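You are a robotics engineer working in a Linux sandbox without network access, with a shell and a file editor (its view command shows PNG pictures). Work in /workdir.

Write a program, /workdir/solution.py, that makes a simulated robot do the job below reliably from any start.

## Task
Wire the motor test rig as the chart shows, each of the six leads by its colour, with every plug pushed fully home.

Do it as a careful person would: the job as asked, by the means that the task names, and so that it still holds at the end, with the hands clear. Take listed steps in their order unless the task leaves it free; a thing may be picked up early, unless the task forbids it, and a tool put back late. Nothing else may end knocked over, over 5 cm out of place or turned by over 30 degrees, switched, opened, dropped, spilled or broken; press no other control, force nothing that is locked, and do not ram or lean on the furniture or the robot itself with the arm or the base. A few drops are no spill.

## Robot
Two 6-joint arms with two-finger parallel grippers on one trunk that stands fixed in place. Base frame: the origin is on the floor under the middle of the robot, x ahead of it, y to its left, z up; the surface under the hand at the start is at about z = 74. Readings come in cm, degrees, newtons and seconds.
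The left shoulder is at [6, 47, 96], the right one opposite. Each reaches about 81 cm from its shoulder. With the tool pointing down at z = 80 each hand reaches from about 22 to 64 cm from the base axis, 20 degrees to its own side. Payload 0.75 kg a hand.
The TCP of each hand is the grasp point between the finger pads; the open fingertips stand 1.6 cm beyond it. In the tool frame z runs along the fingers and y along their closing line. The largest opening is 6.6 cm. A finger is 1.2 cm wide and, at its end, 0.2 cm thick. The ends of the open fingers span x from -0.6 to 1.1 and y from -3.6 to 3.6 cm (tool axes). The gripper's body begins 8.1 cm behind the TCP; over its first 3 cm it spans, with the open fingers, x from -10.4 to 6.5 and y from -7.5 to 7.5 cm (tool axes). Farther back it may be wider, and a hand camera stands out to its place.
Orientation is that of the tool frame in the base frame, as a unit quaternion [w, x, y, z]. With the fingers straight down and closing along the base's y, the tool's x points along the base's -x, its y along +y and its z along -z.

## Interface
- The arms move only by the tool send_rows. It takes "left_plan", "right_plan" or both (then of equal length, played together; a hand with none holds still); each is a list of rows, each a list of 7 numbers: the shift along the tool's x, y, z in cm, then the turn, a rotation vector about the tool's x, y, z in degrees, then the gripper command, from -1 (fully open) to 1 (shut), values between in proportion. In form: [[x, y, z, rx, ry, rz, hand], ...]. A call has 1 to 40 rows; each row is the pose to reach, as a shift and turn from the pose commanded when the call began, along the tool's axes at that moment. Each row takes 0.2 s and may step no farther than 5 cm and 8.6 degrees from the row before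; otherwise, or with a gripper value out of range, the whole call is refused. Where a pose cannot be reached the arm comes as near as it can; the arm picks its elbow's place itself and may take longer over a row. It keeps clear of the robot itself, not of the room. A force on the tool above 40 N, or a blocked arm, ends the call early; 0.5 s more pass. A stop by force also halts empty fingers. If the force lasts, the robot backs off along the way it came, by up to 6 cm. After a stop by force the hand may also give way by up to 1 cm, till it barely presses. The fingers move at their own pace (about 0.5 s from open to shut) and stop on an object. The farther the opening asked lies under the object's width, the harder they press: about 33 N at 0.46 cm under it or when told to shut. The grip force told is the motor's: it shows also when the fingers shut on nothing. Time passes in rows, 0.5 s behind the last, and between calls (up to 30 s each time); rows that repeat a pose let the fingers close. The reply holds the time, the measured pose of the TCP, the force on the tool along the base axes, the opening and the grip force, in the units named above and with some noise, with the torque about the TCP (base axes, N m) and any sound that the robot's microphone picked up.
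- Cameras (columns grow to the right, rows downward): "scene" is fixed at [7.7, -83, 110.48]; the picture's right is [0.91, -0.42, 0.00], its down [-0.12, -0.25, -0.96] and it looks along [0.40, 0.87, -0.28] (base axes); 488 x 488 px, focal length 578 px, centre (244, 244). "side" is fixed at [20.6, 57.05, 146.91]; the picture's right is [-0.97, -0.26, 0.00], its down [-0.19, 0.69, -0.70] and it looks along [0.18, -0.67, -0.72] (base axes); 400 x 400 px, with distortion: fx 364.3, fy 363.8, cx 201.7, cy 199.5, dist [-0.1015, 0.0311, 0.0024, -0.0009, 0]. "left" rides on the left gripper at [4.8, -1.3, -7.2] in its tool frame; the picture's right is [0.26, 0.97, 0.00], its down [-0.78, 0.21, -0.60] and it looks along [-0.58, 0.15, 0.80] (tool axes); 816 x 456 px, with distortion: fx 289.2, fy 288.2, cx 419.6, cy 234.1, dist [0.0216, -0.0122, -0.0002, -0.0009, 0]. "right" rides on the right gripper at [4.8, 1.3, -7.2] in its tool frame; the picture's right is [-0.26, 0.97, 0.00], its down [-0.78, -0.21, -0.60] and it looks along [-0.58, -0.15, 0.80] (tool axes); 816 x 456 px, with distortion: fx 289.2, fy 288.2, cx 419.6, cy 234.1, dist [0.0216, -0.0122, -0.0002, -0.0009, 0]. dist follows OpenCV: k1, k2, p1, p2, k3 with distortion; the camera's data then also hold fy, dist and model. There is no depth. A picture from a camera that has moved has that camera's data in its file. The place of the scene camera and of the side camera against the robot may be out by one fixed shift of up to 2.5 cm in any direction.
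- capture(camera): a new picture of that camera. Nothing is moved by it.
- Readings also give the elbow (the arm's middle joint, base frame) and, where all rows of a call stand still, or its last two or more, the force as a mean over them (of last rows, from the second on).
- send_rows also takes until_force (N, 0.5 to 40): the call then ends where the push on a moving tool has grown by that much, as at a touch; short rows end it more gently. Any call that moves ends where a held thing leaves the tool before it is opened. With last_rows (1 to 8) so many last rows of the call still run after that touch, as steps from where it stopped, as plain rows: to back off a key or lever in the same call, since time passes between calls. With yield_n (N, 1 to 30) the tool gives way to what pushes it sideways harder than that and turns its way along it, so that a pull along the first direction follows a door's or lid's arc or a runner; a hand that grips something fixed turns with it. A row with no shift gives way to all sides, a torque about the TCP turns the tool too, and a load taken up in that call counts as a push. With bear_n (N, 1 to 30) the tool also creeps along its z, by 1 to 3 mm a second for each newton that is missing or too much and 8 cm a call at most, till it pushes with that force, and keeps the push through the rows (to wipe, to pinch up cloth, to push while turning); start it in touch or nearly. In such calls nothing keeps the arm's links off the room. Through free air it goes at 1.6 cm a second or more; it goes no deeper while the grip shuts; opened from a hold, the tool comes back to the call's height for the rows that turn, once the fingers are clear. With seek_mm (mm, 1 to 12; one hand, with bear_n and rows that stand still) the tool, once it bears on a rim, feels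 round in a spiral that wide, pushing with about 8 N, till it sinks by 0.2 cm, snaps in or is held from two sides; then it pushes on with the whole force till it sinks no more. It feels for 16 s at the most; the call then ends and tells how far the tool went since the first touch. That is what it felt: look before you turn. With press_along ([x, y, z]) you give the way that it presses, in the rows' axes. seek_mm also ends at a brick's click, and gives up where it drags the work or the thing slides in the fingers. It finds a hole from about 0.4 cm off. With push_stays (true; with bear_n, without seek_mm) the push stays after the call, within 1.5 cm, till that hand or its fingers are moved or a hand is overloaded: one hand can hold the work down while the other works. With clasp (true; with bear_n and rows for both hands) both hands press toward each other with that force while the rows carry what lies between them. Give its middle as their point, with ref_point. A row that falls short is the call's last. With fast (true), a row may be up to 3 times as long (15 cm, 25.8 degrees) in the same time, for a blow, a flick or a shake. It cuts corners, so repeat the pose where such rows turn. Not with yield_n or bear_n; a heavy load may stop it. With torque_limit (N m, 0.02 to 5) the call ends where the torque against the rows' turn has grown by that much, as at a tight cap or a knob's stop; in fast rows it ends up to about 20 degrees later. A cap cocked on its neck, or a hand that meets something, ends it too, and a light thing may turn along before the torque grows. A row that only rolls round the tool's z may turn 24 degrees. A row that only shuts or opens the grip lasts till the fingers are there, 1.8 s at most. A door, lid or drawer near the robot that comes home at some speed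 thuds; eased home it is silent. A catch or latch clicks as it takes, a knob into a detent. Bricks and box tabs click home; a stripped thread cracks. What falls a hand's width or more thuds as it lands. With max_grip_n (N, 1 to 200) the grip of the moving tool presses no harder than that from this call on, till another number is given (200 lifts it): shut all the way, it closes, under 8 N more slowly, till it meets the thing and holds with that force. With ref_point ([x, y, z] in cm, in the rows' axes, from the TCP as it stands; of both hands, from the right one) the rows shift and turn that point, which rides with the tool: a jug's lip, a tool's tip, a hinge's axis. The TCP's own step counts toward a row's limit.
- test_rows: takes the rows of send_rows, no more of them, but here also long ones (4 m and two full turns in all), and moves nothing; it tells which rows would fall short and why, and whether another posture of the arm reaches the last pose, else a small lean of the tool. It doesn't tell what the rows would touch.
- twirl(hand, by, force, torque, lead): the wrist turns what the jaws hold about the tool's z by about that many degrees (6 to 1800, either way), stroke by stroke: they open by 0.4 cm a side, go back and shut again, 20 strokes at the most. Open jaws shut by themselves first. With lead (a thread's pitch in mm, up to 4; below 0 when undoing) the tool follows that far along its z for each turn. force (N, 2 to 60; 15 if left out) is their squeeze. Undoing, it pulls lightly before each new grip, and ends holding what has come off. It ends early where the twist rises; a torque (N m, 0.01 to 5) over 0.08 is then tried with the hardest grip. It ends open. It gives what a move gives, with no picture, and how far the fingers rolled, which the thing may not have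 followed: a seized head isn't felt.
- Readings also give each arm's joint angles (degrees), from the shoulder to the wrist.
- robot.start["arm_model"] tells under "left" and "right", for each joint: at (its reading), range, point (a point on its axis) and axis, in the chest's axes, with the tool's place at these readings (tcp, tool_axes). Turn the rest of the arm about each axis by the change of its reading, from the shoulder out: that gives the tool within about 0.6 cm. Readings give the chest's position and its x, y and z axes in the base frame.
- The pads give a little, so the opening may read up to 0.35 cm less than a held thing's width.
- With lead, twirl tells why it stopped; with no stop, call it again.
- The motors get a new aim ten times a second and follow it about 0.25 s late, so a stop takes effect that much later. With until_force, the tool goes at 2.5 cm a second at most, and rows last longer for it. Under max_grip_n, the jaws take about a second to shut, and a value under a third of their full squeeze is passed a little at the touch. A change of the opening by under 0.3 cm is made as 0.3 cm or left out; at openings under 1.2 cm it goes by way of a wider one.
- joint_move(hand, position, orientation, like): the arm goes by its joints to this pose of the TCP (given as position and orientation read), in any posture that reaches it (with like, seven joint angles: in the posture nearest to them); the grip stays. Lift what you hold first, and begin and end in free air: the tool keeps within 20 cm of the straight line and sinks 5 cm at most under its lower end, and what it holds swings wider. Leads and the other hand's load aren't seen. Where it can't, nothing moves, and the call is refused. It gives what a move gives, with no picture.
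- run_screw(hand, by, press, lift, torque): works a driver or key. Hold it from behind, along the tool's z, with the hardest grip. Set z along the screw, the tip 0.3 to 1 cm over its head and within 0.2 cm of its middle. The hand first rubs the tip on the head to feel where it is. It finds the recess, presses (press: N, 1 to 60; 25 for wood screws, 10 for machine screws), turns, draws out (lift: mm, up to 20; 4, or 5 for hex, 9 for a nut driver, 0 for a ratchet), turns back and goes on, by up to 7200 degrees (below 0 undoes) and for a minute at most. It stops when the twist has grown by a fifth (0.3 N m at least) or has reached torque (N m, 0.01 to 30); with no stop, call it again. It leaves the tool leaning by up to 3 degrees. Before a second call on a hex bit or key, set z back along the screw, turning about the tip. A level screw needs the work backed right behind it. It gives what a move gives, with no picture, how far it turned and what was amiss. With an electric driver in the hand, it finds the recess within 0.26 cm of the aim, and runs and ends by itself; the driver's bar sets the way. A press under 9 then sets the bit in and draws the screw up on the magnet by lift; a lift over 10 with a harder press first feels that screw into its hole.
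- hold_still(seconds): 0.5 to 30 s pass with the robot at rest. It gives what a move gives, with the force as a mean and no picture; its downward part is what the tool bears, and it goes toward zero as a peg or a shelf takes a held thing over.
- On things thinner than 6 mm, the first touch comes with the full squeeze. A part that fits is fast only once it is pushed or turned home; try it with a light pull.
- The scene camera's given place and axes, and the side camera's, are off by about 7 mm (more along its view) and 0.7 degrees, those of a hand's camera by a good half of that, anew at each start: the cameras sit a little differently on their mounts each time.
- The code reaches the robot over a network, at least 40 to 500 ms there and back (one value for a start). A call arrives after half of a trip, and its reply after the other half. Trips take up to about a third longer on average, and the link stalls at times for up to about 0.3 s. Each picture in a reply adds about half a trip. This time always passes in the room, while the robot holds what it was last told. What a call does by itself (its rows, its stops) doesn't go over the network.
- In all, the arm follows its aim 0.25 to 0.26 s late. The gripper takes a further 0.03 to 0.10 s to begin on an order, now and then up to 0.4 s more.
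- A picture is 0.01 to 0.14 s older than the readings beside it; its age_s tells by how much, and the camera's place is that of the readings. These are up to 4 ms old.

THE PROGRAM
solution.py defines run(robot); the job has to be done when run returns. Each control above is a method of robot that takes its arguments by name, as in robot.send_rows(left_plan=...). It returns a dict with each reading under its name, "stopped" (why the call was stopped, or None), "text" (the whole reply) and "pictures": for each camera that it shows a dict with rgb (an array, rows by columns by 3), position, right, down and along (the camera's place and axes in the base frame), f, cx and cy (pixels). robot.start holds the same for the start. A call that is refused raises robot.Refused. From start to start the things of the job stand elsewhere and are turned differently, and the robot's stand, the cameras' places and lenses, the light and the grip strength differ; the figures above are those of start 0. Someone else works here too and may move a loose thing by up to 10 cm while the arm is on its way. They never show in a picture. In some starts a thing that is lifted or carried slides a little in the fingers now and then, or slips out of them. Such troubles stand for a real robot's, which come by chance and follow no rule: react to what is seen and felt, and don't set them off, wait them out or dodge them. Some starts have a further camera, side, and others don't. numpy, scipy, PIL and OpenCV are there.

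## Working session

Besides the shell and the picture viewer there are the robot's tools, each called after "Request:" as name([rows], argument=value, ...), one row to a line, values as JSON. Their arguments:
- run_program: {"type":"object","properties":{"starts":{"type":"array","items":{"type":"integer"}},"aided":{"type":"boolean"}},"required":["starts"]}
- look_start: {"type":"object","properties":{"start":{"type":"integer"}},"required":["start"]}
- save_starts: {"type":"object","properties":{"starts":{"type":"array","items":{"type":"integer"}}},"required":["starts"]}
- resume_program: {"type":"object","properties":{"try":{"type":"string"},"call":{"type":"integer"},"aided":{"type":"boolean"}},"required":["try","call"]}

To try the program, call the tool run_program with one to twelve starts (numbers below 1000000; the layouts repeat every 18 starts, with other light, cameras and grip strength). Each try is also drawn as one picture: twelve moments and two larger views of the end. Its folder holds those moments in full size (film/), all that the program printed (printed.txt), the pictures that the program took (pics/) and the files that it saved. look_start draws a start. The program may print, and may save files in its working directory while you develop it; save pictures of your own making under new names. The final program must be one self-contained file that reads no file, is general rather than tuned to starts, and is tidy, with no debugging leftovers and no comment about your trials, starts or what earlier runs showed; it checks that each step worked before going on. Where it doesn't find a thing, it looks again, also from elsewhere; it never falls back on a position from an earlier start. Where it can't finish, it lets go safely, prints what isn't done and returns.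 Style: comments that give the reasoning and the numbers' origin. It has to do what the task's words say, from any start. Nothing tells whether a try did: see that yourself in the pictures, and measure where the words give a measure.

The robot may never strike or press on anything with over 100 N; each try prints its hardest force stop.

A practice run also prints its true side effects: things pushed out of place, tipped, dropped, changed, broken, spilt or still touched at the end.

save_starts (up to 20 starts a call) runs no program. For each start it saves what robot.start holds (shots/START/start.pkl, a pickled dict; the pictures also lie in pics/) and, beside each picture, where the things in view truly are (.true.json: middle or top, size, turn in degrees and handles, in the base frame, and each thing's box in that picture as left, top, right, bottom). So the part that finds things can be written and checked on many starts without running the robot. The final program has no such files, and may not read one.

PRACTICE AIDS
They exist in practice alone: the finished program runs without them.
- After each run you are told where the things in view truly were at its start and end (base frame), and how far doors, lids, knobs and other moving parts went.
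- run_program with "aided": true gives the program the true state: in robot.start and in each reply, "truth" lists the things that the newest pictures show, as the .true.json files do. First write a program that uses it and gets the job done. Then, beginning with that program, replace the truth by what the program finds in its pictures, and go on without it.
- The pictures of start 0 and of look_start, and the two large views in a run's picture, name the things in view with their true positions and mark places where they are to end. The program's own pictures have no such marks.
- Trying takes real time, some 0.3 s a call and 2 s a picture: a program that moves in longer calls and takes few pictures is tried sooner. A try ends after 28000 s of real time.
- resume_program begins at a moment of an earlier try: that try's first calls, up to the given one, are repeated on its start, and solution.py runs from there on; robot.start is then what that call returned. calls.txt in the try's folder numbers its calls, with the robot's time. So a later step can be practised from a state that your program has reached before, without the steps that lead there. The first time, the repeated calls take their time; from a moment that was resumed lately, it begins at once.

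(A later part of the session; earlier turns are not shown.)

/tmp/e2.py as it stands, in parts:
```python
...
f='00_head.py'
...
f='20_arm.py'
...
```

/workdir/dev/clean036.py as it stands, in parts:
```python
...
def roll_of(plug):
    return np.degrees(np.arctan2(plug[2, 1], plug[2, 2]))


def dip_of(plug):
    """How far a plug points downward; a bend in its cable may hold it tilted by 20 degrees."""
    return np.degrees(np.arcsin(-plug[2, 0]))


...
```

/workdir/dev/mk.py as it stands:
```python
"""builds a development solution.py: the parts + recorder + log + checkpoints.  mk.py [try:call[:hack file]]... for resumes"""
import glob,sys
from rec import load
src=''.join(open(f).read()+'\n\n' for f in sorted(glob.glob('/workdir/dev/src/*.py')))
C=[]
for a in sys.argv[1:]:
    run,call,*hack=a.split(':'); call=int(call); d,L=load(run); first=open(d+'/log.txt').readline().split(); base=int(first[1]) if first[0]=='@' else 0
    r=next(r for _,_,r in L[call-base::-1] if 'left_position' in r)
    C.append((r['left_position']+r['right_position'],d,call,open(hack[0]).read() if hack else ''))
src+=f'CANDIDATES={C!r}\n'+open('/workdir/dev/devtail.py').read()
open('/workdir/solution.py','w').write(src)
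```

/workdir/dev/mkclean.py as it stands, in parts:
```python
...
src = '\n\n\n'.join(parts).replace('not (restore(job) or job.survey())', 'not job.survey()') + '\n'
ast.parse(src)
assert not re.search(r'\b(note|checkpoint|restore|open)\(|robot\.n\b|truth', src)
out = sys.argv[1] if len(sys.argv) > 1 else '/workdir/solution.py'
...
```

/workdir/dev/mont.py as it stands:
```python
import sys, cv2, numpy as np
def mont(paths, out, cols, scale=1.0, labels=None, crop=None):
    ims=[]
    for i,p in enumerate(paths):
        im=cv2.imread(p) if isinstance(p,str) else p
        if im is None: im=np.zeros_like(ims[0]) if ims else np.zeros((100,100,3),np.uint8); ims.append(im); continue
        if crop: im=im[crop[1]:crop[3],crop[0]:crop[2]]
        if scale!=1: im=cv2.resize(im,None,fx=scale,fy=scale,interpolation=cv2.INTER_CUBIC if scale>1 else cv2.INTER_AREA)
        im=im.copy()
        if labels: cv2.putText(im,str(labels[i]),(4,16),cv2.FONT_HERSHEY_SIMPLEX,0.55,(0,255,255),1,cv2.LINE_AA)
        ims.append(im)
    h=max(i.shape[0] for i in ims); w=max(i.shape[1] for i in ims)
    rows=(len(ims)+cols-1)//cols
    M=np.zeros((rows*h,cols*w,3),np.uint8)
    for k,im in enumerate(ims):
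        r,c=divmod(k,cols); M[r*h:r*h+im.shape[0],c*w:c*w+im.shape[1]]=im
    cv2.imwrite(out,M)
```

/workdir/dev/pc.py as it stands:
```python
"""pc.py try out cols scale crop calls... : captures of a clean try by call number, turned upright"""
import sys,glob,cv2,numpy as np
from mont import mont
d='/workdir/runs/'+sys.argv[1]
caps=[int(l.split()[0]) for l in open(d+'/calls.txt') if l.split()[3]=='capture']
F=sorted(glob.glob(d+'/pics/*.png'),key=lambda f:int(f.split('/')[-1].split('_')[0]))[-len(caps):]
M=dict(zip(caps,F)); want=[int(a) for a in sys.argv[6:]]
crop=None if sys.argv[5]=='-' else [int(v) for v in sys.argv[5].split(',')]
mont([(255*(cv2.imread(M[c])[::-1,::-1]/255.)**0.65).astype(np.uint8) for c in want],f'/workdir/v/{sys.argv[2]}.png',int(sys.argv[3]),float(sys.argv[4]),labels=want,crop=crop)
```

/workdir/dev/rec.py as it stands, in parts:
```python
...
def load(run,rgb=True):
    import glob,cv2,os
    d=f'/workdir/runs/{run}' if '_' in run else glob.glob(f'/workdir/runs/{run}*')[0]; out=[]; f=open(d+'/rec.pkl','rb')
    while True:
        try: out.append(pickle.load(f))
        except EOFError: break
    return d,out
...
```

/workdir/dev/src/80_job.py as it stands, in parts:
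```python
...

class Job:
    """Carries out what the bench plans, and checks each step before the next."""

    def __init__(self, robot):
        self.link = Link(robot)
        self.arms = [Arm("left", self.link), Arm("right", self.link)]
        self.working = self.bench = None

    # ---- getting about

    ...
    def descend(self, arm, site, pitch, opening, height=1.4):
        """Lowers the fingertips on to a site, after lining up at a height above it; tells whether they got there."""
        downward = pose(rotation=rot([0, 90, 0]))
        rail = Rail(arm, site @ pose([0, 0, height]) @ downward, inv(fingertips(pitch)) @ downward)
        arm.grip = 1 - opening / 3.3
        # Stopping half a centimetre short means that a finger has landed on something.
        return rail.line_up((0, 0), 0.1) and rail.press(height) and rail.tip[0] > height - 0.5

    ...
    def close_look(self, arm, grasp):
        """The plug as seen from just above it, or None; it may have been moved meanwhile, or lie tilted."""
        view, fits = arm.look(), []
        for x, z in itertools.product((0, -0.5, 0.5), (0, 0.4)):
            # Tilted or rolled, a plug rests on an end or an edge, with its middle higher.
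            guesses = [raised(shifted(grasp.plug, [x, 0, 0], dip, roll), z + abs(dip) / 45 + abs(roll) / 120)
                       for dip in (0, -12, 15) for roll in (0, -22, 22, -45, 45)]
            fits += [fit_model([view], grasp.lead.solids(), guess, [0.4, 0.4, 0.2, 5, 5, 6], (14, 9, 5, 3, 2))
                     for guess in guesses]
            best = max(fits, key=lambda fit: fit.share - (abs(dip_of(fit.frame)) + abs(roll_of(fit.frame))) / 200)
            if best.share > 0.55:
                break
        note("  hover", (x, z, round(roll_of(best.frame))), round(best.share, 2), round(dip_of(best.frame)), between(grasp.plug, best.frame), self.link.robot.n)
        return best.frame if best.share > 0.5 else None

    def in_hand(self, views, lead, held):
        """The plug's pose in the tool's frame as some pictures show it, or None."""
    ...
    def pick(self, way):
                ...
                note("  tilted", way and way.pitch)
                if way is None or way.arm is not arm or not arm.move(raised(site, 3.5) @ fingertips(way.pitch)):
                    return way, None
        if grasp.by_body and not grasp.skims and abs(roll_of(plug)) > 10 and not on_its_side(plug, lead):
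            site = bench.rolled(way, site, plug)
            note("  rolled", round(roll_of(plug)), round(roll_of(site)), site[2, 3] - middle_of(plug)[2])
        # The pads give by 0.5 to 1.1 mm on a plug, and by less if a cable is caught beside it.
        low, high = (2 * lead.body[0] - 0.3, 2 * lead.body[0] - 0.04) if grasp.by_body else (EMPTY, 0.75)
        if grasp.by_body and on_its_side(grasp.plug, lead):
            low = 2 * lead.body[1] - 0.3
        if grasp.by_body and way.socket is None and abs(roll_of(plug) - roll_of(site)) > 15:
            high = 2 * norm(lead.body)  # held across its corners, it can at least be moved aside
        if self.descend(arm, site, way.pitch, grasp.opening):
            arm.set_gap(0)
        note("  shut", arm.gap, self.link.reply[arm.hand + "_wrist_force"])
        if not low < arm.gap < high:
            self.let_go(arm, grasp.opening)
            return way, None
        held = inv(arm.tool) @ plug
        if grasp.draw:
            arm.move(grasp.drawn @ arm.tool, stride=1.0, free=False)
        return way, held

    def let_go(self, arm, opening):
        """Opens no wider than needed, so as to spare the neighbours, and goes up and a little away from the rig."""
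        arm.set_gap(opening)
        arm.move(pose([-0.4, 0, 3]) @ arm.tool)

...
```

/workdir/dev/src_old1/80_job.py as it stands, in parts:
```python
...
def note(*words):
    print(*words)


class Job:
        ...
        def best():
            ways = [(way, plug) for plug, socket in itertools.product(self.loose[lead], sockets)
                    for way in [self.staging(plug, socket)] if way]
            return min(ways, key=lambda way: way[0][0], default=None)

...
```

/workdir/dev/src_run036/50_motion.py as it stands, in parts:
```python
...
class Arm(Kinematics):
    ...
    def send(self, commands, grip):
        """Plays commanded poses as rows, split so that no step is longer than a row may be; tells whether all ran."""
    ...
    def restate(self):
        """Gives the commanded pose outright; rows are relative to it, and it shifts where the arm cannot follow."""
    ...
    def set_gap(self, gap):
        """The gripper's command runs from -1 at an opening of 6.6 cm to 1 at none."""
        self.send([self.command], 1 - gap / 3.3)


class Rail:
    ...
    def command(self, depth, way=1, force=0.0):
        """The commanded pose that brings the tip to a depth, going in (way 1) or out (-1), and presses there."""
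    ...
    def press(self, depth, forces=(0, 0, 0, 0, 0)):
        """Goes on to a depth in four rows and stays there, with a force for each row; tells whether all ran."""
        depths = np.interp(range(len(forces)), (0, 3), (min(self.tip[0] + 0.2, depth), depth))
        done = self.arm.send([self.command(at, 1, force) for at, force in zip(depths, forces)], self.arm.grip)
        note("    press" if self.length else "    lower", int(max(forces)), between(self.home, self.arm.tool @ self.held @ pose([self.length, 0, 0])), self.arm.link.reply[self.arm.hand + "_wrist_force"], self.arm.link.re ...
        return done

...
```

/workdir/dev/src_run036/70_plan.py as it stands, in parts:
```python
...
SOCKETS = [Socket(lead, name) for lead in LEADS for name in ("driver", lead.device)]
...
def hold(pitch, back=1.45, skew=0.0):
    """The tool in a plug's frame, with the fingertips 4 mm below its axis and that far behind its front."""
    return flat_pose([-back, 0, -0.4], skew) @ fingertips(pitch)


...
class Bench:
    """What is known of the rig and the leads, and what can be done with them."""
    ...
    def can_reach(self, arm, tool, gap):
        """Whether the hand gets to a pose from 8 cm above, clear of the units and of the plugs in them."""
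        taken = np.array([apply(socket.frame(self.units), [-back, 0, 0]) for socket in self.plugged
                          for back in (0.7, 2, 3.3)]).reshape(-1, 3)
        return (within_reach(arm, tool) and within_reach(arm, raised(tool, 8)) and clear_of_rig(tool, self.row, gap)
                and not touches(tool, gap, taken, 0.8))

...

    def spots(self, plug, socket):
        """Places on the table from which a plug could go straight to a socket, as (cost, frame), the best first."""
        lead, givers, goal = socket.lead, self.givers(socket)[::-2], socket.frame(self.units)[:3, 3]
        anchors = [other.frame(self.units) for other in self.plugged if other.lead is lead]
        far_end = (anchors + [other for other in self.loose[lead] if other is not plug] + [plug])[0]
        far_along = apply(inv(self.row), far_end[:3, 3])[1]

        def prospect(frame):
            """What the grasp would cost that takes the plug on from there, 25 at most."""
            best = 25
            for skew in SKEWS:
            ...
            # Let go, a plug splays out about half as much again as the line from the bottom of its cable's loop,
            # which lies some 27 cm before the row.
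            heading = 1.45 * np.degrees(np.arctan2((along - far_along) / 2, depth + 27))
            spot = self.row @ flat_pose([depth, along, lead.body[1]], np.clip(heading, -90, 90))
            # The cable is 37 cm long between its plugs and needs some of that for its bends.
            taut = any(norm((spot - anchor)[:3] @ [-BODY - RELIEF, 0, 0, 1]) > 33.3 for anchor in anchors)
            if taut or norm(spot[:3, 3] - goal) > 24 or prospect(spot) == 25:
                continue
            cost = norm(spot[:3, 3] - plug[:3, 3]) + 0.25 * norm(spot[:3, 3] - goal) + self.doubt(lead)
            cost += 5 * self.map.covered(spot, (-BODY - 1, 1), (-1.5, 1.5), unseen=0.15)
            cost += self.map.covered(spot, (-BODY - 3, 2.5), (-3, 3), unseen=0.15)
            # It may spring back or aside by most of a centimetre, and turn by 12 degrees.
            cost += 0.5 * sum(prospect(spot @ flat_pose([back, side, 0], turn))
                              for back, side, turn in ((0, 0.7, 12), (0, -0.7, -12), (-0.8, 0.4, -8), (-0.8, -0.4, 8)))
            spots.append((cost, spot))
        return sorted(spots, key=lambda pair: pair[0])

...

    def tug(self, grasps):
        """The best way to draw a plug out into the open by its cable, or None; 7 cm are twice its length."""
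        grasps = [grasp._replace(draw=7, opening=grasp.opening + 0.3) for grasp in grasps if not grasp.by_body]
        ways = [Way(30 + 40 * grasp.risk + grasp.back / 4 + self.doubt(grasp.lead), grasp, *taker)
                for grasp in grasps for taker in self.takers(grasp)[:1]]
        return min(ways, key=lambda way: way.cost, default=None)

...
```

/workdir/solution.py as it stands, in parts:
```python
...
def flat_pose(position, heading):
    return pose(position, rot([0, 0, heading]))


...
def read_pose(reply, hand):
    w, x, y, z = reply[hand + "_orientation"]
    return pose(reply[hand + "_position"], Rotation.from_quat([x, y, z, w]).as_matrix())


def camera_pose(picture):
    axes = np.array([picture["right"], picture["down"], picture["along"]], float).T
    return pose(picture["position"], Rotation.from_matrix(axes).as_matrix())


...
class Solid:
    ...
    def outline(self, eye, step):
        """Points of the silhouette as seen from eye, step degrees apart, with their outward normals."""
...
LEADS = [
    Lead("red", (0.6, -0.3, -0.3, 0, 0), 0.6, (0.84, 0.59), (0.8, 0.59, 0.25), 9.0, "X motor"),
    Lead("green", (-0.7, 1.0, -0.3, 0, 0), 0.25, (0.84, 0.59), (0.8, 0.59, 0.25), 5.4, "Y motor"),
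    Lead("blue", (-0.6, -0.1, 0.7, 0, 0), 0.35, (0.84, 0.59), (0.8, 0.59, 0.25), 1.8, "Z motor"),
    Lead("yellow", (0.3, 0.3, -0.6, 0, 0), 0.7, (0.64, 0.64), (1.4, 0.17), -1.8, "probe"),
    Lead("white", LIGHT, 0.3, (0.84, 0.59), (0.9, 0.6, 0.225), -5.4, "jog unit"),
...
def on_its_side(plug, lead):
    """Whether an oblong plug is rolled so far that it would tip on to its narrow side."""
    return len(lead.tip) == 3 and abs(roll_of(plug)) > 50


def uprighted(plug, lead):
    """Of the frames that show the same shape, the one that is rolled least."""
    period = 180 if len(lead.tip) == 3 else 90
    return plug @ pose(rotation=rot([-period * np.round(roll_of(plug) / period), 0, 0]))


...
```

```bash
cd /workdir; cmp solution.py dev/clean036.py && echo "solution.py is the tested file"; cd dev; diff -rq src src_run036; ls -la cache/hv5.pkl; cat > hv6.py <<'E'
from lib import *
R=pickle.load(open('cache/hv5.pkl','rb')); print(len(R))
def pick(G,cap):
    fits=[]
    for g in G:
        fits+=g; best=max(fits,key=lambda f:f[1]-min(cap,(abs(dip_of(f[0]))+abs(roll_of(f[0])))/200))
        if best[1]>0.55: break
    return best
for cap in (0.2,0.15,0.1):
    print('cap',cap)
    for run,cp,call,name,shut,plug,G in R:
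        a,b=pick(G,9),pick(G,cap)
        if a is not b and (abs(roll_of(a[0])-roll_of(b[0]))>8 or abs(dip_of(a[0])-dip_of(b[0]))>5):
            print(' ',run,call,name,'gap',shut,'top roll',round(roll_of(plug)),'|',round(a[1],2),'r',round(roll_of(a[0])),'d',round(dip_of(a[0])),'>',round(b[1],2),'r',round(roll_of(b[0])),'d',round(dip_of(b[0])))
E
python hv6.py; python pc.py 036_start13211 a 4 0.62 100,0,740,456 891 905 918 943 946 959 974 978 990 996 998 1000
```

```text
solution.py is the tested file
-rw-r--r-- 1 agent agent 4879559 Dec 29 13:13 cache/hv5.pkl
756
cap 0.2
  024_start108 627 green gap None top roll -87 | 0.21 r -41 d 0 > 0.28 r -131 d 1
  027_start147 268 black gap 1.18 top roll -39 | 0.67 r -12 d 2 > 0.85 r -89 d 1
cap 0.15
  024_start108 627 green gap None top roll -87 | 0.21 r -41 d 0 > 0.28 r -131 d 1
  024_start114 377 white gap None top roll -9 | 0.36 r -9 d -3 > 0.46 r 37 d -12
  024_start114 387 white gap 1.6 top roll -10 | 0.44 r -10 d -7 > 0.52 r -50 d -13
  027_start147 268 black gap 1.18 top roll -39 | 0.67 r -12 d 2 > 0.85 r -89 d 1
cap 0.1
  024_start108 627 green gap None top roll -87 | 0.21 r -41 d 0 > 0.28 r -131 d 1
  024_start108 636 green gap None top roll 8 | 0.29 r 8 d 2 > 0.37 r 10 d 18
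  024_start108 705 green gap 0.0 top roll 8 | 0.35 r -13 d 1 > 0.41 r 10 d 19
  024_start108 899 green gap None top roll 0 | 0.21 r 0 d -1 > 0.33 r -22 d 22
  024_start114 377 white gap None top roll -9 | 0.36 r -9 d -3 > 0.46 r 37 d -12
  024_start114 387 white gap 1.6 top roll -10 | 0.44 r -10 d -7 > 0.52 r -50 d -13
  027_start147 268 black gap 1.18 top roll -39 | 0.67 r -12 d 2 > 0.85 r -89 d 1
```

View /workdir/v/a.png

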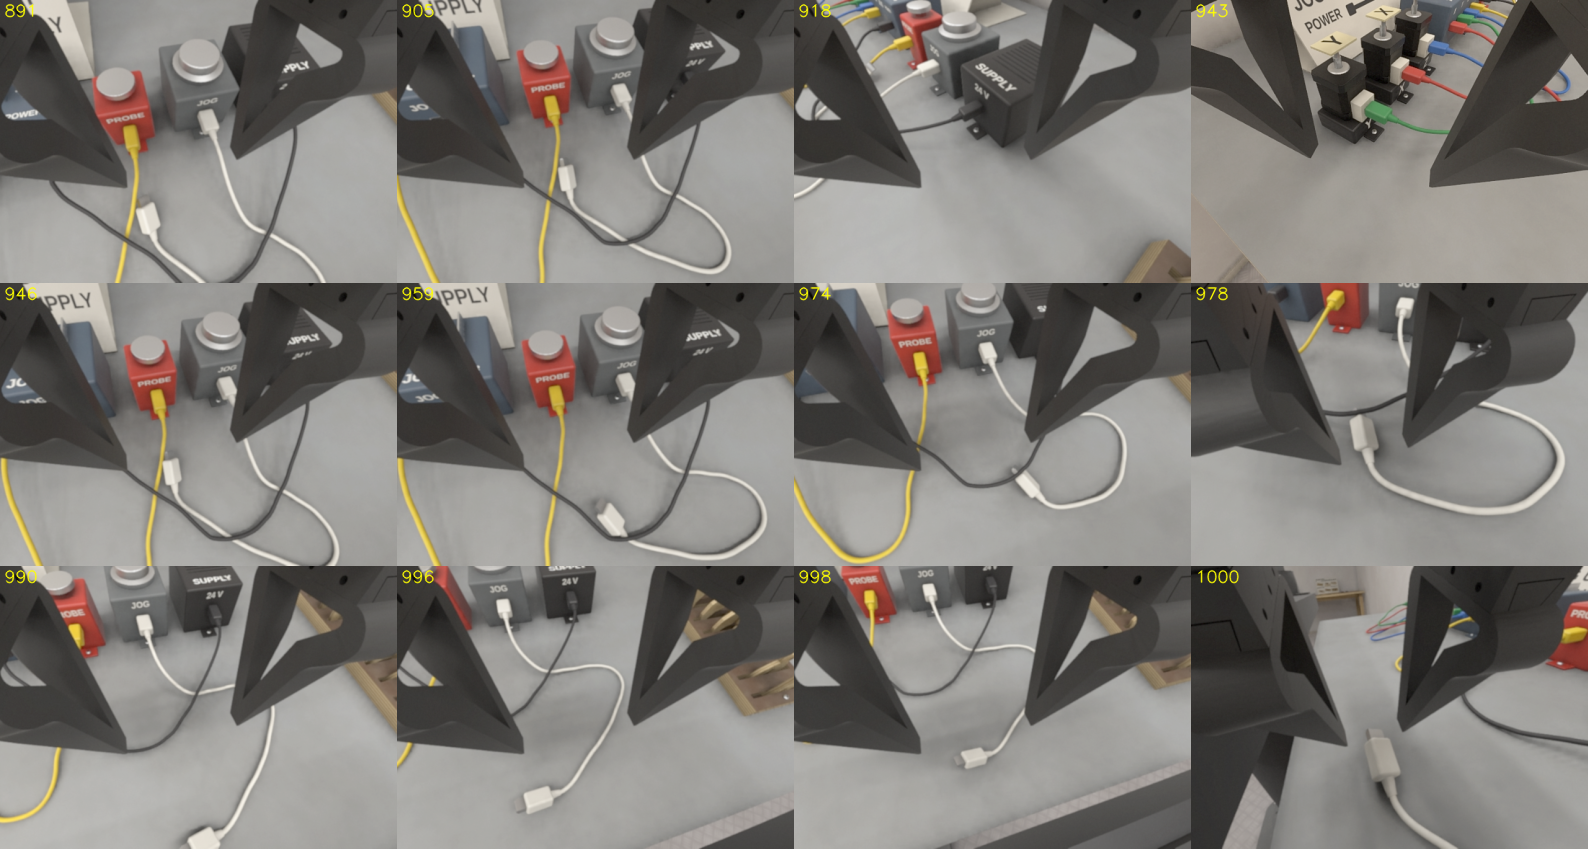

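```bash
cd /workdir/dev; python - <<'E'
import re
def sub(f,a,b):
    s=open(f).read(); assert s.count(a)==1,(f,a,s.count(a)); open(f,'w').write(s.replace(a,b))
J='src/80_job.py'; P='src/70_plan.py'
sub(J,'''            best = max(fits, key=lambda fit: fit.share - (abs(dip_of(fit.frame)) + abs(roll_of(fit.frame))) / 200)
''','''            # Most plugs lie flat, so another pose has to fit better, by up to a fifth of the outline.
            best = max(fits, key=lambda fit: fit.share - min(0.2, (abs(dip_of(fit.frame)) + abs(roll_of(fit.frame))) / 200))
''')
sub(J,"        return best.frame if best.share > 0.5 else None\n\n    def in_hand","        return uprighted(best.frame, grasp.lead) if best.share > 0.5 else None\n\n    def in_hand")
sub(J,'''        if grasp.by_body and on_its_side(grasp.plug, lead):
            low = 2 * lead.body[1] - 0.3
        if grasp.by_body and way.socket is None and abs(roll_of(plug) - roll_of(site)) > 15:
            high = 2 * norm(lead.body)  # held across its corners, it can at least be moved aside
        if self.descend(arm, site, way.pitch, grasp.opening):
            arm.set_gap(0)
''','''        if self.descend(arm, site, way.pitch, grasp.opening):
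            arm.set_gap(0)
        # A rolled plug may be caught by its narrow sides or across its corners. Held so, it can only be moved aside.
        askew = abs(roll_of(plug) - roll_of(site)) > 15 or on_its_side(grasp.plug, lead)
        if grasp.by_body and askew and not low < arm.gap < high:
            way = bench.untwisting(way) if way.socket else way
            if way.socket is None:
                low, high = 2 * lead.body[1] - 0.3, 2 * norm(lead.body)
''')
sub(P,'''    def spots(self, plug, socket):
        """Places on the table from which a plug could go straight to a socket, as (cost, frame), the best first."""
''','''    def spots(self, plug, socket, pull=0.25):
        """Places on the table from which a plug could go straight to a socket, as (cost, frame), the best first.

        pull weighs being near the socket against being near where the plug lies.
        """
''')
sub(P,"+ 0.25 * norm(spot[:3, 3] - goal) +","+ pull * norm(spot[:3, 3] - goal) +")
sub(P,'''    def tug(self, grasps):''','''    def untwisting(self, way):
        """A way to a socket changed into one to a spot near it, if there is room.

        In a narrow loop the cable's twist can hold a plug up on one edge; the move opens the loop.
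        """
        spots = (spot for _, spot in self.spots(way.grasp.plug, way.socket, pull=2)
                 if self.can_reach(way.arm, spot @ hold(way.pitch, way.grasp.back), way.grasp.opening))
        return next((way._replace(socket=None, spot=spot) for spot in spots), way)

    def tug(self, grasps):''')
sub('src/50_motion.py',"        done = self.arm.send([self.command(at, 1, force)","        done = self.arm.send([self.command(at, 1, force)")
E
sed -n 176,186p src/50_motion.py | cut -c1-160
cat > mkfake.py <<'E'
"""mkfake.py call plugged-leads: dev build that resumes the clean try 036_start13211"""
import glob,sys
src=''.join(open(f).read()+'\n\n' for f in sorted(glob.glob('/workdir/dev/src/*.py')))
src+='CANDIDATES=[]\n'+open('/workdir/dev/devtail.py').read()+f'''
_run2=run
def run(robot):
    first=pickle.load(open('/workdir/shots/13211/start.pkl','rb'))
    robot.start=dict(robot.start); robot.start['pictures']=first['pictures']
    for k in ('arm_model','chest position'): robot.start.setdefault(k,first[k])
    _run2(robot)
def restore(job):
    cal,units=pickle.load(open('/workdir/dev/cache/fl1.pkl','rb')); first=pickle.load(open('/workdir/shots/13211/start.pkl','rb'))
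    for a in job.arms:
        a.given_mount=inv(read_pose(first,a.hand))@camera_pose(first['pictures'][a.hand])
        a.offsets,a.mount=cal[a.hand]; a.seen_mount=a.mount; a.restate()
    b=job.bench=Bench(job.arms,units); b.loose={{l:[] for l in LEADS}}
    b.plugged={{s for s in SOCKETS if s.lead.name in {sys.argv[1].split(',')!r} or s.unit=='jog unit'}}
    b.loose[LEADS[4]]=[flat_pose([47,-30,74.2],0)]
    b.loose[LEADS[5]]=[flat_pose([46,-37,74.2],0),flat_pose([47,-42,74.2],0)]
    b.loose[LEADS[1]]=[flat_pose([40,24,74.2],0),flat_pose([38,18,74.2],0)]
    job.working=job.arms[1]; return True
'''
open('/workdir/solution.py','w').write(src)
E
python mkfake.py red,blue,yellow
```

```text
            self.trim -= gain * miss
        return norm(miss) < 0.5 and norm(miss[1:]) < 0.25

    def press(self, depth, forces=(0, 0, 0, 0, 0)):
        """Goes on to a depth in four rows and stays there, with a force for each row; tells whether all ran."""
        depths = np.interp(range(len(forces)), (0, 3), (min(self.tip[0] + 0.2, depth), depth))
        done = self.arm.send([self.command(at, 1, force) for at, force in zip(depths, forces)], self.arm.grip)
        note("    press" if self.length else "    lower", int(max(forces)), between(self.home, self.arm.tool @ self.held @ pose([self.length, 0, 0])), self.arm.
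        return done

    def push_home(self, forces=FORCES):
```

Request:
resume_program(try="036_start13211", call=307)

```text
start 13211: the program ran to its end; ended at 1357 s after 357 calls; force stops 1, the hardest at 40 N; side effects: none; picture: runs/039_start13211/film.png
truly, at the start (base frame, cm): red lead middle [26.9, 12.5, 74.3]; red plug middle [38.9, 12.0, 74.6], turned -105.0 degrees; red plug middle [37.4, 6.6, 74.6], turned -107.0 degrees; green lead middle [26.7, 24.9, 74.3]; green plug middle [38.7, 23.8, 74.6], turned -109.0 degrees; green plug middle [36.9, 18.5, 74.6], turned -109.0 degrees; blue lead middle [33.5, 5.7, 74.3]; blue plug middle [45.1, 8.4, 74.6], turned -90.0 degrees; blue plug middle [45.1, 2.8, 74.6], turned -90.0 degrees; yellow lead middle [34.5, -16.0, 74.3]; yellow plug middle [46.6, -14.1, 74.6], turned -95.0 degrees; yellow plug middle [46.1, -19.7, 74.6], turned -95.0 degrees; white lead middle [28.4, -30.9, 74.3]; white plug middle [39.3, -25.9, 74.6], turned -79.0 degrees; white plug middle [40.4, -31.4, 74.6], turned -79.0 degrees; black lead middle [31.7, -44.0, 74.3]
truly, at the end (base frame, cm): red lead middle [39.2, 7.3, 76.0]; red plug middle [50.1, 15.5, 78.0], turned -89.0 degrees; red plug middle [50.1, -1.0, 78.0], turned -90.0 degrees; green lead middle [41.1, 9.5, 76.7]; green plug middle [50.1, 23.5, 78.0], turned -89.0 degrees; green plug middle [50.1, -4.6, 78.1], turned -90.0 degrees; blue lead middle [39.1, -0.4, 75.9]; blue plug middle [50.1, 7.5, 78.0], turned -88.0 degrees; blue plug middle [50.1, -8.2, 78.0], turned -91.0 degrees; yellow lead middle [39.3, -18.9, 75.6]; yellow plug middle [50.4, -11.8, 78.0], turned -90.0 degrees; yellow plug middle [50.4, -27.0, 78.0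], turned -91.0 degrees; white lead middle [39.7, -25.8, 76.6]; white plug middle [50.1, -15.4, 78.0], turned -89.0 degrees; white plug middle [50.1, -35.4, 78.0], turned -92.0 degrees; black lead middle [40.8, -32.4, 76.2]
```

```bash
cd /workdir; cp dev/clean036.py solution.py; r=$(ls -t runs | head -1); echo $r; cd dev; python lg.py $r | cut -c1-330
```

```text
039_start13211
 RESTATE [ 0.01 -0.01  0.07 -0.11  0.12 -0.01]  axes: [[1.0, 0.0, 0.0], [0.0, 1.0, 0.0], [0.0, 0.0, 1.0]] RESTATE [ 0.02 -0.    0.14  0.12  0.36 -0.11]  axes: [[1.0, 0.0, 0.0], [0.0, 1.0, 0.0], [0.0, 0.0, 1.0]]
@2 white1(46,-30 -28°) | driver R30 | h0.65^-8 tilted 38. g1.09 FAILED pick
@12 white1(46,-30 -30°) | driver R33 b1.0 | h0.65^-10. g1.09 FAILED pick
@22 white1(46,-29 -30°) | driver R38 b2.0 | h0.66^-15 tilted 40 rolled -11 -10 -0.39429214333749485.. d0.31 g1.09 FAILED pick
@34 white1(46,-29 -36°) | TUG R10 b8.6 skew-74 o1.6 covered |. g0.2
@56 white2(45,-34 -24°) | driver R30 b2.0 | h0.91^-18 tilted 48 rolled 24 0 -0.7000000000000028.. g1.91 STOP 70 stopped in row 1 (right hand): the held thing left the tool; the commanded pose is now the measured one
@72 white7(48,-33 -29° r29) | driver R53 o2.3 | h0.66^-12 rolled 23 0 -0.7000000000000028... g1.91 FAILED pick
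@95 white1(48,-33 -28°) | driver R48 b2.0 | h0.67^-11 tilted 41 rolled 21 9 -0.3947786598645564. g1.6 i0.17 AGAIN0.66(-0.26,-1.35,28.68) a0.7 s0.75 A.. 8:0.08 14:0.91 20:1.23*
@118 black2(44,-43 19°)(43,-38 30°) | supply R15 o2.3 | h0.9.. g1.19 i0.81 a0.7 s0.98 A..... 8:0.45 14:0.98*
@144 black1(42,-38 19°) | driver R30 skew24 o3.1 | h0.67.. g1.19 i0.58 AGAIN0.78(0.51,-0.1,-2.55) a0.75 s0.81 A..... 8:0.68 14:0.84 20:0.91 26:1.14 32:1.43 STOP 170 stopped in row 4 (right hand): the force on the tool passed its limit at 40 N (the readings are from after the stop); the commanded pose is now the measured one W W 
@221 green2(37,19 -18°)(39,24 -18°) | Y motor L30 skew12 o3.0 | h0.98..... g1.6 i0.97 a0.98 s0.84 A... 8:0.36 14:0.96*
@249 green1(38,16 -50°) | L10  STAGE [41.25 -4.53] -59 | h0.98... g1.59
@265 green1(41,-3 -65°) | driver R30 skew24 o3.5 | h0.95^9 tilted 26... g1.59 i0.8 a0.89 s0.84 A..... 8:0.44 14:1.0*
@293 s0.73 blas:0.49/-0.02 s0.68 whij:0.84/-0.06 s0.75 yelp:0.94/-0.02 s0.67 blad:0.7/-0.03 s0.67 whid:0.92/-0.06 s0.58 yeld:0.97/-0.1 s0.85 blud:0.97/-0.04 s0.84 gred:0.94/-0.01 s0.86 redd:0.96/-0.0 s0.68 bluZ:0.97/0.02 s0.68 redX:0.95/0.02 s0.69 greY:0.94/0.04 s0.77 yeld:0.99/-0.11..... reseat yellow driver 1.19 14:1.37
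@331 s0.73 blas:0.5/-0.0 s0.69 whij:0.86/-0.03 s0.75 yelp:0.95/-0.02 s0.62 blad:0.72/-0.01 s0.67 whid:0.93/-0.06 s0.61 yeld:0.98/-0.03 s0.87 blud:0.97/-0.05 s0.83 gred:0.94/-0.01 s0.84 redd:0.97/0.02 s0.68 bluZ:0.97/0.01 s0.68 redX:0.95/0.02 s0.68 greY:0.93/0.04 OPEN [] t 1356.9 call 357 real 1361 cpu 40 
```

```bash
cd /workdir/dev; python - <<'E'
def sub(f,a,b):
    s=open(f).read(); assert s.count(a)==1,(f,a,s.count(a)); open(f,'w').write(s.replace(a,b))
J='src/80_job.py'; P='src/70_plan.py'
s=open(J).read(); a=s.index("        # A rolled plug may be caught by its narrow sides"); b=s.index("        note(\"  shut\"")
s=s[:a]+'''        # A rolled plug may be caught by its narrow sides or across its corners. Held so, it can only be moved aside.
        narrow, diagonal = 2 * lead.body[1] - 0.3, 2 * norm(lead.body)
        cornered = high < arm.gap < diagonal and abs(roll_of(plug) - roll_of(site)) > 15
        askew = grasp.by_body and (narrow < arm.gap < low or cornered)
        if askew and way.socket:
            way = bench.untwisting(way)
            note("  UNTWIST", way.spot is not None and way.spot[:2, 3])
'''+s[b:]
open(J,'w').write(s)
sub(J,"        if not low < arm.gap < high:\n            self.let_go(arm, grasp.opening)","        if not (low < arm.gap < high or askew and way.socket is None):\n            self.let_go(arm, grasp.opening)")
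sub(J,'''            # Most plugs lie flat, so another pose has to fit better, by up to a fifth of the outline.
            best = max(fits, key=lambda fit: fit.share - min(0.2, (abs(dip_of(fit.frame)) + abs(roll_of(fit.frame))) / 200))
''','''            best = max(fits, key=lambda fit: fit.share - oddness(fit.frame))
''')
sub(J,'''class Job:
''','''def oddness(plug):
    """By what share of its outline a tilted or rolled plug has to fit better than a flat one to be believed."""
    return min(0.2, (abs(dip_of(plug)) + abs(roll_of(plug))) / 200)


class Job:
''')
sub(P,'''        spots = (spot for _, spot in self.spots(way.grasp.plug, way.socket, pull=2)''','''        self.dips[way.grasp.lead] = 0
        spots = (spot for _, spot in self.spots(way.grasp.plug, way.socket, pull=2)''')
# the clean build returns the result of the press outright
sub('mkclean.py',"ast.parse(src)\nassert","src = re.sub(r'done = (self\\.arm\\.send\\(.*)\\n +return done', r'return \\1', src)\nast.parse(src)\nassert")
E
python mkclean.py /tmp/clean.py; diff clean036.py /tmp/clean.py; python mkfake.py red,blue,yellow
```

```text
1816 lines; long: []
unused def run
unused in descend {'self'}
unused in close_look {'self'}
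unused in in_hand {'self'}
unused in let_go {'self'}
712,713c712
<         done = self.arm.send([self.command(at, 1, force) for at, force in zip(depths, forces)], self.arm.grip)
<         return done
---
>         return self.arm.send([self.command(at, 1, force) for at, force in zip(depths, forces)], self.arm.grip)
1241,1242c1240,1244
<     def spots(self, plug, socket):
<         """Places on the table from which a plug could go straight to a socket, as (cost, frame), the best first."""
---
>     def spots(self, plug, socket, pull=0.25):
>         """Places on the table from which a plug could go straight to a socket, as (cost, frame), the best first.
> 
>         pull weighs being near the socket against being near where the plug lies.
>         """
1268c1270
<             cost = norm(spot[:3, 3] - plug[:3, 3]) + 0.25 * norm(spot[:3, 3] - goal) + self.doubt(lead)
---
>             cost = norm(spot[:3, 3] - plug[:3, 3]) + pull * norm(spot[:3, 3] - goal) + self.doubt(lead)
1286a1289,1298
>     def untwisting(self, way):
>         """A way to a socket changed into one to a spot near it, if there is room.
> 
>         In a narrow loop the cable's twist can hold a plug up on one edge; the move opens the loop.
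>         """
>         self.dips[way.grasp.lead] = 0
>         spots = (spot for _, spot in self.spots(way.grasp.plug, way.socket, pull=2)
>                  if self.can_reach(way.arm, spot @ hold(way.pitch, way.grasp.back), way.grasp.opening))
>         return next((way._replace(socket=None, spot=spot) for spot in spots), way)
> 
1360a1373,1377
> def oddness(plug):
>     """By what share of its outline a tilted or rolled plug has to fit better than a flat one to be believed."""
>     return min(0.2, (abs(dip_of(plug)) + abs(roll_of(plug))) / 200)
> 
> 
1467c1484
<             best = max(fits, key=lambda fit: fit.share - (abs(dip_of(fit.frame)) + abs(roll_of(fit.frame))) / 200)
---
>             best = max(fits, key=lambda fit: fit.share - oddness(fit.frame))
1470c1487
<         return best.frame if best.share > 0.5 else None
---
>         return uprighted(best.frame, grasp.lead) if best.share > 0.5 else None
1557,1560d1573
<         if grasp.by_body and on_its_side(grasp.plug, lead):
<             low = 2 * lead.body[1] - 0.3
<         if grasp.by_body and way.socket is None and abs(roll_of(plug) - roll_of(site)) > 15:
<             high = 2 * norm(lead.body)  # held across its corners, it can at least be moved aside
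1563c1576,1582
<         if not low < arm.gap < high:
---
>         # A rolled plug may be caught by its narrow sides or across its corners. Held so, it can only be moved aside.
>         narrow, diagonal = 2 * lead.body[1] - 0.3, 2 * norm(lead.body)
>         cornered = high < arm.gap < diagonal and abs(roll_of(plug) - roll_of(site)) > 15
>         askew = grasp.by_body and (narrow < arm.gap < low or cornered)
>         if askew and way.socket:
>             way = bench.untwisting(way)
>         if not (low < arm.gap < high or askew and way.socket is None):
```

Request:
resume_program(try="036_start13211", call=307)

```text
start 13211: the program ran to its end; ended at 1118 s after 247 calls; force stops 0; side effects: none; picture: runs/040_start13211/film.png
truly, at the start (base frame, cm): red lead middle [26.9, 12.5, 74.3]; red plug middle [38.9, 12.0, 74.6], turned -105.0 degrees; red plug middle [37.4, 6.6, 74.6], turned -107.0 degrees; green lead middle [26.7, 24.9, 74.3]; green plug middle [38.7, 23.8, 74.6], turned -109.0 degrees; green plug middle [36.9, 18.5, 74.6], turned -109.0 degrees; blue lead middle [33.5, 5.7, 74.3]; blue plug middle [45.1, 8.4, 74.6], turned -90.0 degrees; blue plug middle [45.1, 2.8, 74.6], turned -90.0 degrees; yellow lead middle [34.5, -16.0, 74.3]; yellow plug middle [46.6, -14.1, 74.6], turned -95.0 degrees; yellow plug middle [46.1, -19.7, 74.6], turned -95.0 degrees; white lead middle [28.4, -30.9, 74.3]; white plug middle [39.3, -25.9, 74.6], turned -79.0 degrees; white plug middle [40.4, -31.4, 74.6], turned -79.0 degrees; black lead middle [31.7, -44.0, 74.3]
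truly, at the end (base frame, cm): red lead middle [39.2, 7.3, 75.9]; red plug middle [50.1, 15.5, 78.0], turned -89.0 degrees; red plug middle [50.1, -1.0, 78.0], turned -90.0 degrees; green lead middle [41.1, 9.4, 76.6]; green plug middle [50.1, 23.5, 78.0], turned -89.0 degrees; green plug middle [50.1, -4.6, 78.0], turned -90.0 degrees; blue lead middle [39.1, -0.4, 76.0]; blue plug middle [50.1, 7.5, 78.0], turned -89.0 degrees; blue plug middle [50.1, -8.2, 78.0], turned -91.0 degrees; yellow lead middle [39.1, -19.4, 75.9]; yellow plug middle [50.4, -11.8, 78.0], turned -89.0 degrees; yellow plug middle [50.4, -27.0, 78.0], turned -90.0 degrees; white lead middle [39.8, -25.9, 76.7]; white plug middle [50.1, -15.4, 78.0], turned -90.0 degrees; white plug middle [50.1, -35.5, 78.0], turned -90.0 degrees; black lead middle [40.8, -32.3, 76.4]
```

```bash
cd /workdir; cp dev/clean036.py solution.py; r=$(ls -t runs | head -1); echo $r; cd dev; python lg.py $r | cut -c1-330
```

```text
040_start13211
 RESTATE [ 0.01 -0.01  0.07 -0.11  0.12 -0.01]  axes: [[1.0, 0.0, 0.0], [0.0, 1.0, 0.0], [0.0, 0.0, 1.0]] RESTATE [ 0.02 -0.    0.14  0.12  0.36 -0.11]  axes: [[1.0, 0.0, 0.0], [0.0, 1.0, 0.0], [0.0, 0.0, 1.0]]
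@2 white1(46,-30 -28°) | driver R30 | h0.64^-9 tilted 39..... g2.7 FAILED pick
@14 white1(46,-30 -28°) | driver R34 b1.0 | h0.65^-11.... UNTWIST [ 33.82 -12.6 ] g1.09
@30 white1(35,-14 25°) | R10 b4.1 o1.3 STAGE [ 41.36 -16.53] 43 | h0.76^-17.. g0.23
@44 white1(41,-18 22° r26) | driver R37 skew-12 o3.0 | h0.7^-13. g1.59 i0.55 AGAIN0.77(-0.11,0.57,-12.73) a0.76 s0.8 A... 8:0.4 14:0.99*
@66 black2(43,-38 30°)(44,-43 18°) | supply R15 o2.3 | h0.9. g1.19 i0.62 AGAIN0.78(0.23,-0.04,-0.52) a0.67 s0.97 A. 8:0.54 14:0.95*
@87 black1(42,-38 15°) | driver R30 skew24 o3.1 | h0.67.. d0.21 g1.19 i0.62 AGAIN0.8(0.37,-0.07,-1.84) a0.74 s0.78 A.. 8:0.65 14:0.86 20:1.04 26:1.25*
@110 green2(37,19 -18°)(39,24 -18°) | Y motor L30 skew12 o3.0 | h0.98... g1.57 i0.97 a0.97 s0.82 A.. 8:0.44 14:0.94*
@135 green1(38,16 -51°) | L20  STAGE [44.25 -4.5 ] -52 | h0.96... g1.57
@151 green1(43,-3 -57°) | driver R40 skew24 o3.5 | h0.9^13 tilted 17. g1.59 i0.84 a0.91 s0.79 A..... 8:0.36 14:0.93*
@177 s0.73 blas:0.53/-0.09 s0.68 whij:0.83/0.0 s0.74 yelp:0.95/0.03 s0.64 blad:0.67/-0.05 s0.71 whid:0.93/-0.04 s0.61 yeld:0.97/-0.09 s0.86 blud:0.97/-0.04 s0.84 gred:0.95/-0.02 s0.89 redd:0.96/-0.0 s0.67 bluZ:0.97/0.02 s0.69 redX:0.94/0.01 s0.68 greY:0.93/0.03 s0.98 blas:0.21/-0.53.. reseat black supply 1.19 14:0.88 s0.83 yeld:
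@221 s0.73 blas:0.51/0.01 s0.72 whij:0.84/0.01 s0.76 yelp:0.94/-0.0 s0.63 blad:0.68/-0.07 s0.67 whid:0.91/-0.04 s0.65 yeld:0.97/-0.03 s0.85 blud:0.98/-0.04 s0.84 gred:0.96/-0.02 s0.88 redd:0.96/0.0 s0.68 bluZ:0.97/0.02 s0.69 redX:0.94/0.02 s0.68 greY:0.93/0.03 OPEN [] t 1117.3 call 247 real 517 cpu 25 
```

```bash
cd /workdir/dev; sed -n '872,880p' ../runs/036_start13211/calls.txt; python mkfake.py red,blue,yellow,black,green
```

```text
872 1808.2 s send_rows
873 1809.6 s send_rows
874 1810.8 s send_rows
875 1812.0 s send_rows
876 1815.8 s send_rows
877 1816.3 s capture
878 1823.5 s send_rows
879 1824.0 s capture
880 1827.2 s send_rows
```

Request:
resume_program(try="036_start13211", call=876)

```text
start 13211: the program ran to its end; ended at 2186 s after 163 calls; force stops 0; side effects: none; picture: runs/041_start13211/film.png
truly, at the start (base frame, cm): red lead middle [26.9, 12.5, 74.3]; red plug middle [38.9, 12.0, 74.6], turned -105.0 degrees; red plug middle [37.4, 6.6, 74.6], turned -107.0 degrees; green lead middle [26.7, 24.9, 74.3]; green plug middle [38.7, 23.8, 74.6], turned -109.0 degrees; green plug middle [36.9, 18.5, 74.6], turned -109.0 degrees; blue lead middle [33.5, 5.7, 74.3]; blue plug middle [45.1, 8.4, 74.6], turned -90.0 degrees; blue plug middle [45.1, 2.8, 74.6], turned -90.0 degrees; yellow lead middle [34.5, -16.0, 74.3]; yellow plug middle [46.6, -14.1, 74.6], turned -95.0 degrees; yellow plug middle [46.1, -19.7, 74.6], turned -95.0 degrees; white lead middle [28.4, -30.9, 74.3]; white plug middle [39.3, -25.9, 74.6], turned -79.0 degrees; white plug middle [40.4, -31.4, 74.6], turned -79.0 degrees; black lead middle [31.7, -44.0, 74.3]
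truly, at the end (base frame, cm): red lead middle [39.2, 7.3, 76.0]; red plug middle [50.1, 15.5, 78.0], turned -89.0 degrees; red plug middle [50.1, -1.0, 78.0], turned -90.0 degrees; green lead middle [41.1, 9.4, 76.7]; green plug middle [50.1, 23.5, 78.0], turned -89.0 degrees; green plug middle [50.0, -4.7, 78.1], turned -88.0 degrees; blue lead middle [39.1, -0.5, 75.9]; blue plug middle [50.1, 7.5, 78.0], turned -88.0 degrees; blue plug middle [50.1, -8.2, 78.0], turned -91.0 degrees; yellow lead middle [39.3, -19.0, 75.6]; yellow plug middle [50.4, -11.8, 78.0], turned -90.0 degrees; yellow plug middle [50.4, -27.0, 78.0], turned -90.0 degrees; white lead middle [40.0, -25.3, 75.9]; white plug middle [50.1, -15.4, 78.0], turned -90.0 degrees; white plug middle [50.1, -35.5, 78.0], turned -91.0 degrees; black lead middle [40.6, -32.6, 75.9]
```

```bash
cd /workdir; cp dev/clean036.py solution.py; r=$(ls -t runs | head -1); echo $r; cd dev; python lg.py $r | cut -c1-300
```

```text
041_start13211
 RESTATE [ 0.    0.01  0.05 -0.11  0.13 -0.01]  axes: [[1.0, 0.0, 0.0], [0.0, 1.0, 0.0], [0.0, 0.0, 1.0]] RESTATE [ 0.01 -0.02  0.23  0.11  0.36  0.  ]  axes: [[1.0, 0.0, 0.0], [0.0, 1.0, 0.0], [0.0, 0.0, 1.0]]
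@2 white1(46,-30 -33°) | driver R30 | h0.65^-11 tilted 41 rolled -15 -14 -0.3886721239437918. UNTWIST [38.25 -4.56] g1.09
@15 white2(39,-10 -116° r-78)
@20 white1(39,-9 -115° r-86) | R20 skew12 o3.0 STAGE [35.29 -9.59] 74 | h0.72^-10.. d0.34 g1.09
@33 white1(35,-9 129° r64). d0.55 topple right 10 1.0 [-0.03 -0.04 -0.02  0.19 -0.28  0.26]
@40 white1(34,-11 -54° r90). d0.48 topple right 10 -1.0 [-0.06  0.16  0.05  0.13  0.12 -0.12]
@47 white1(32,-13 134° r87) | R20  STAGE [32.28 -7.62] 90 | h0.96..... g1.09
@64 white1(31,-9 96°) | driver R21 | h0.83^23 tilted 12.... g1.57 i0.75 a0.79 s0.84 A..... 8:0.41 14:0.94*
@92 s0.72 blas:0.5/-0.07 s0.75 whij:0.89/-0.0 s0.73 yelp:0.95/0.0 s0.63 blad:0.7/-0.03 s0.67 whid:0.92/-0.03 s0.65 yeld:0.98/-0.1 s0.85 blud:0.97/-0.04 s0.84 gred:0.92/-0.23 s0.91 redd:0.97/0.01 s0.68 bluZ:0.98/0.02 s0.69 redX:0.96/0.02 s0.69 greY:0.95/0.03 s0.83 yeld:0.98/-0.07... reseat yellow dri
@137 s0.72 blas:0.5/-0.06 s0.69 whij:0.88/-0.0 s0.72 yelp:0.94/0.0 s0.62 blad:0.67/-0.03 s0.65 whid:0.91/-0.03 s0.64 yeld:0.98/-0.04 s0.86 blud:0.97/-0.06 s0.84 gred:0.93/-0.08 s0.87 redd:0.96/0.0 s0.66 bluZ:0.99/0.0 s0.7 redX:0.95/0.02 s0.68 greY:0.95/0.03 OPEN [] t 2185.9 call 163 real 1319 cpu 36
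```

```bash
cd /workdir/dev; python mk.py; rm -rf src_run042; cp -r src src_run042; ls ../runs | grep -c "start3000"
```

```text
0
```

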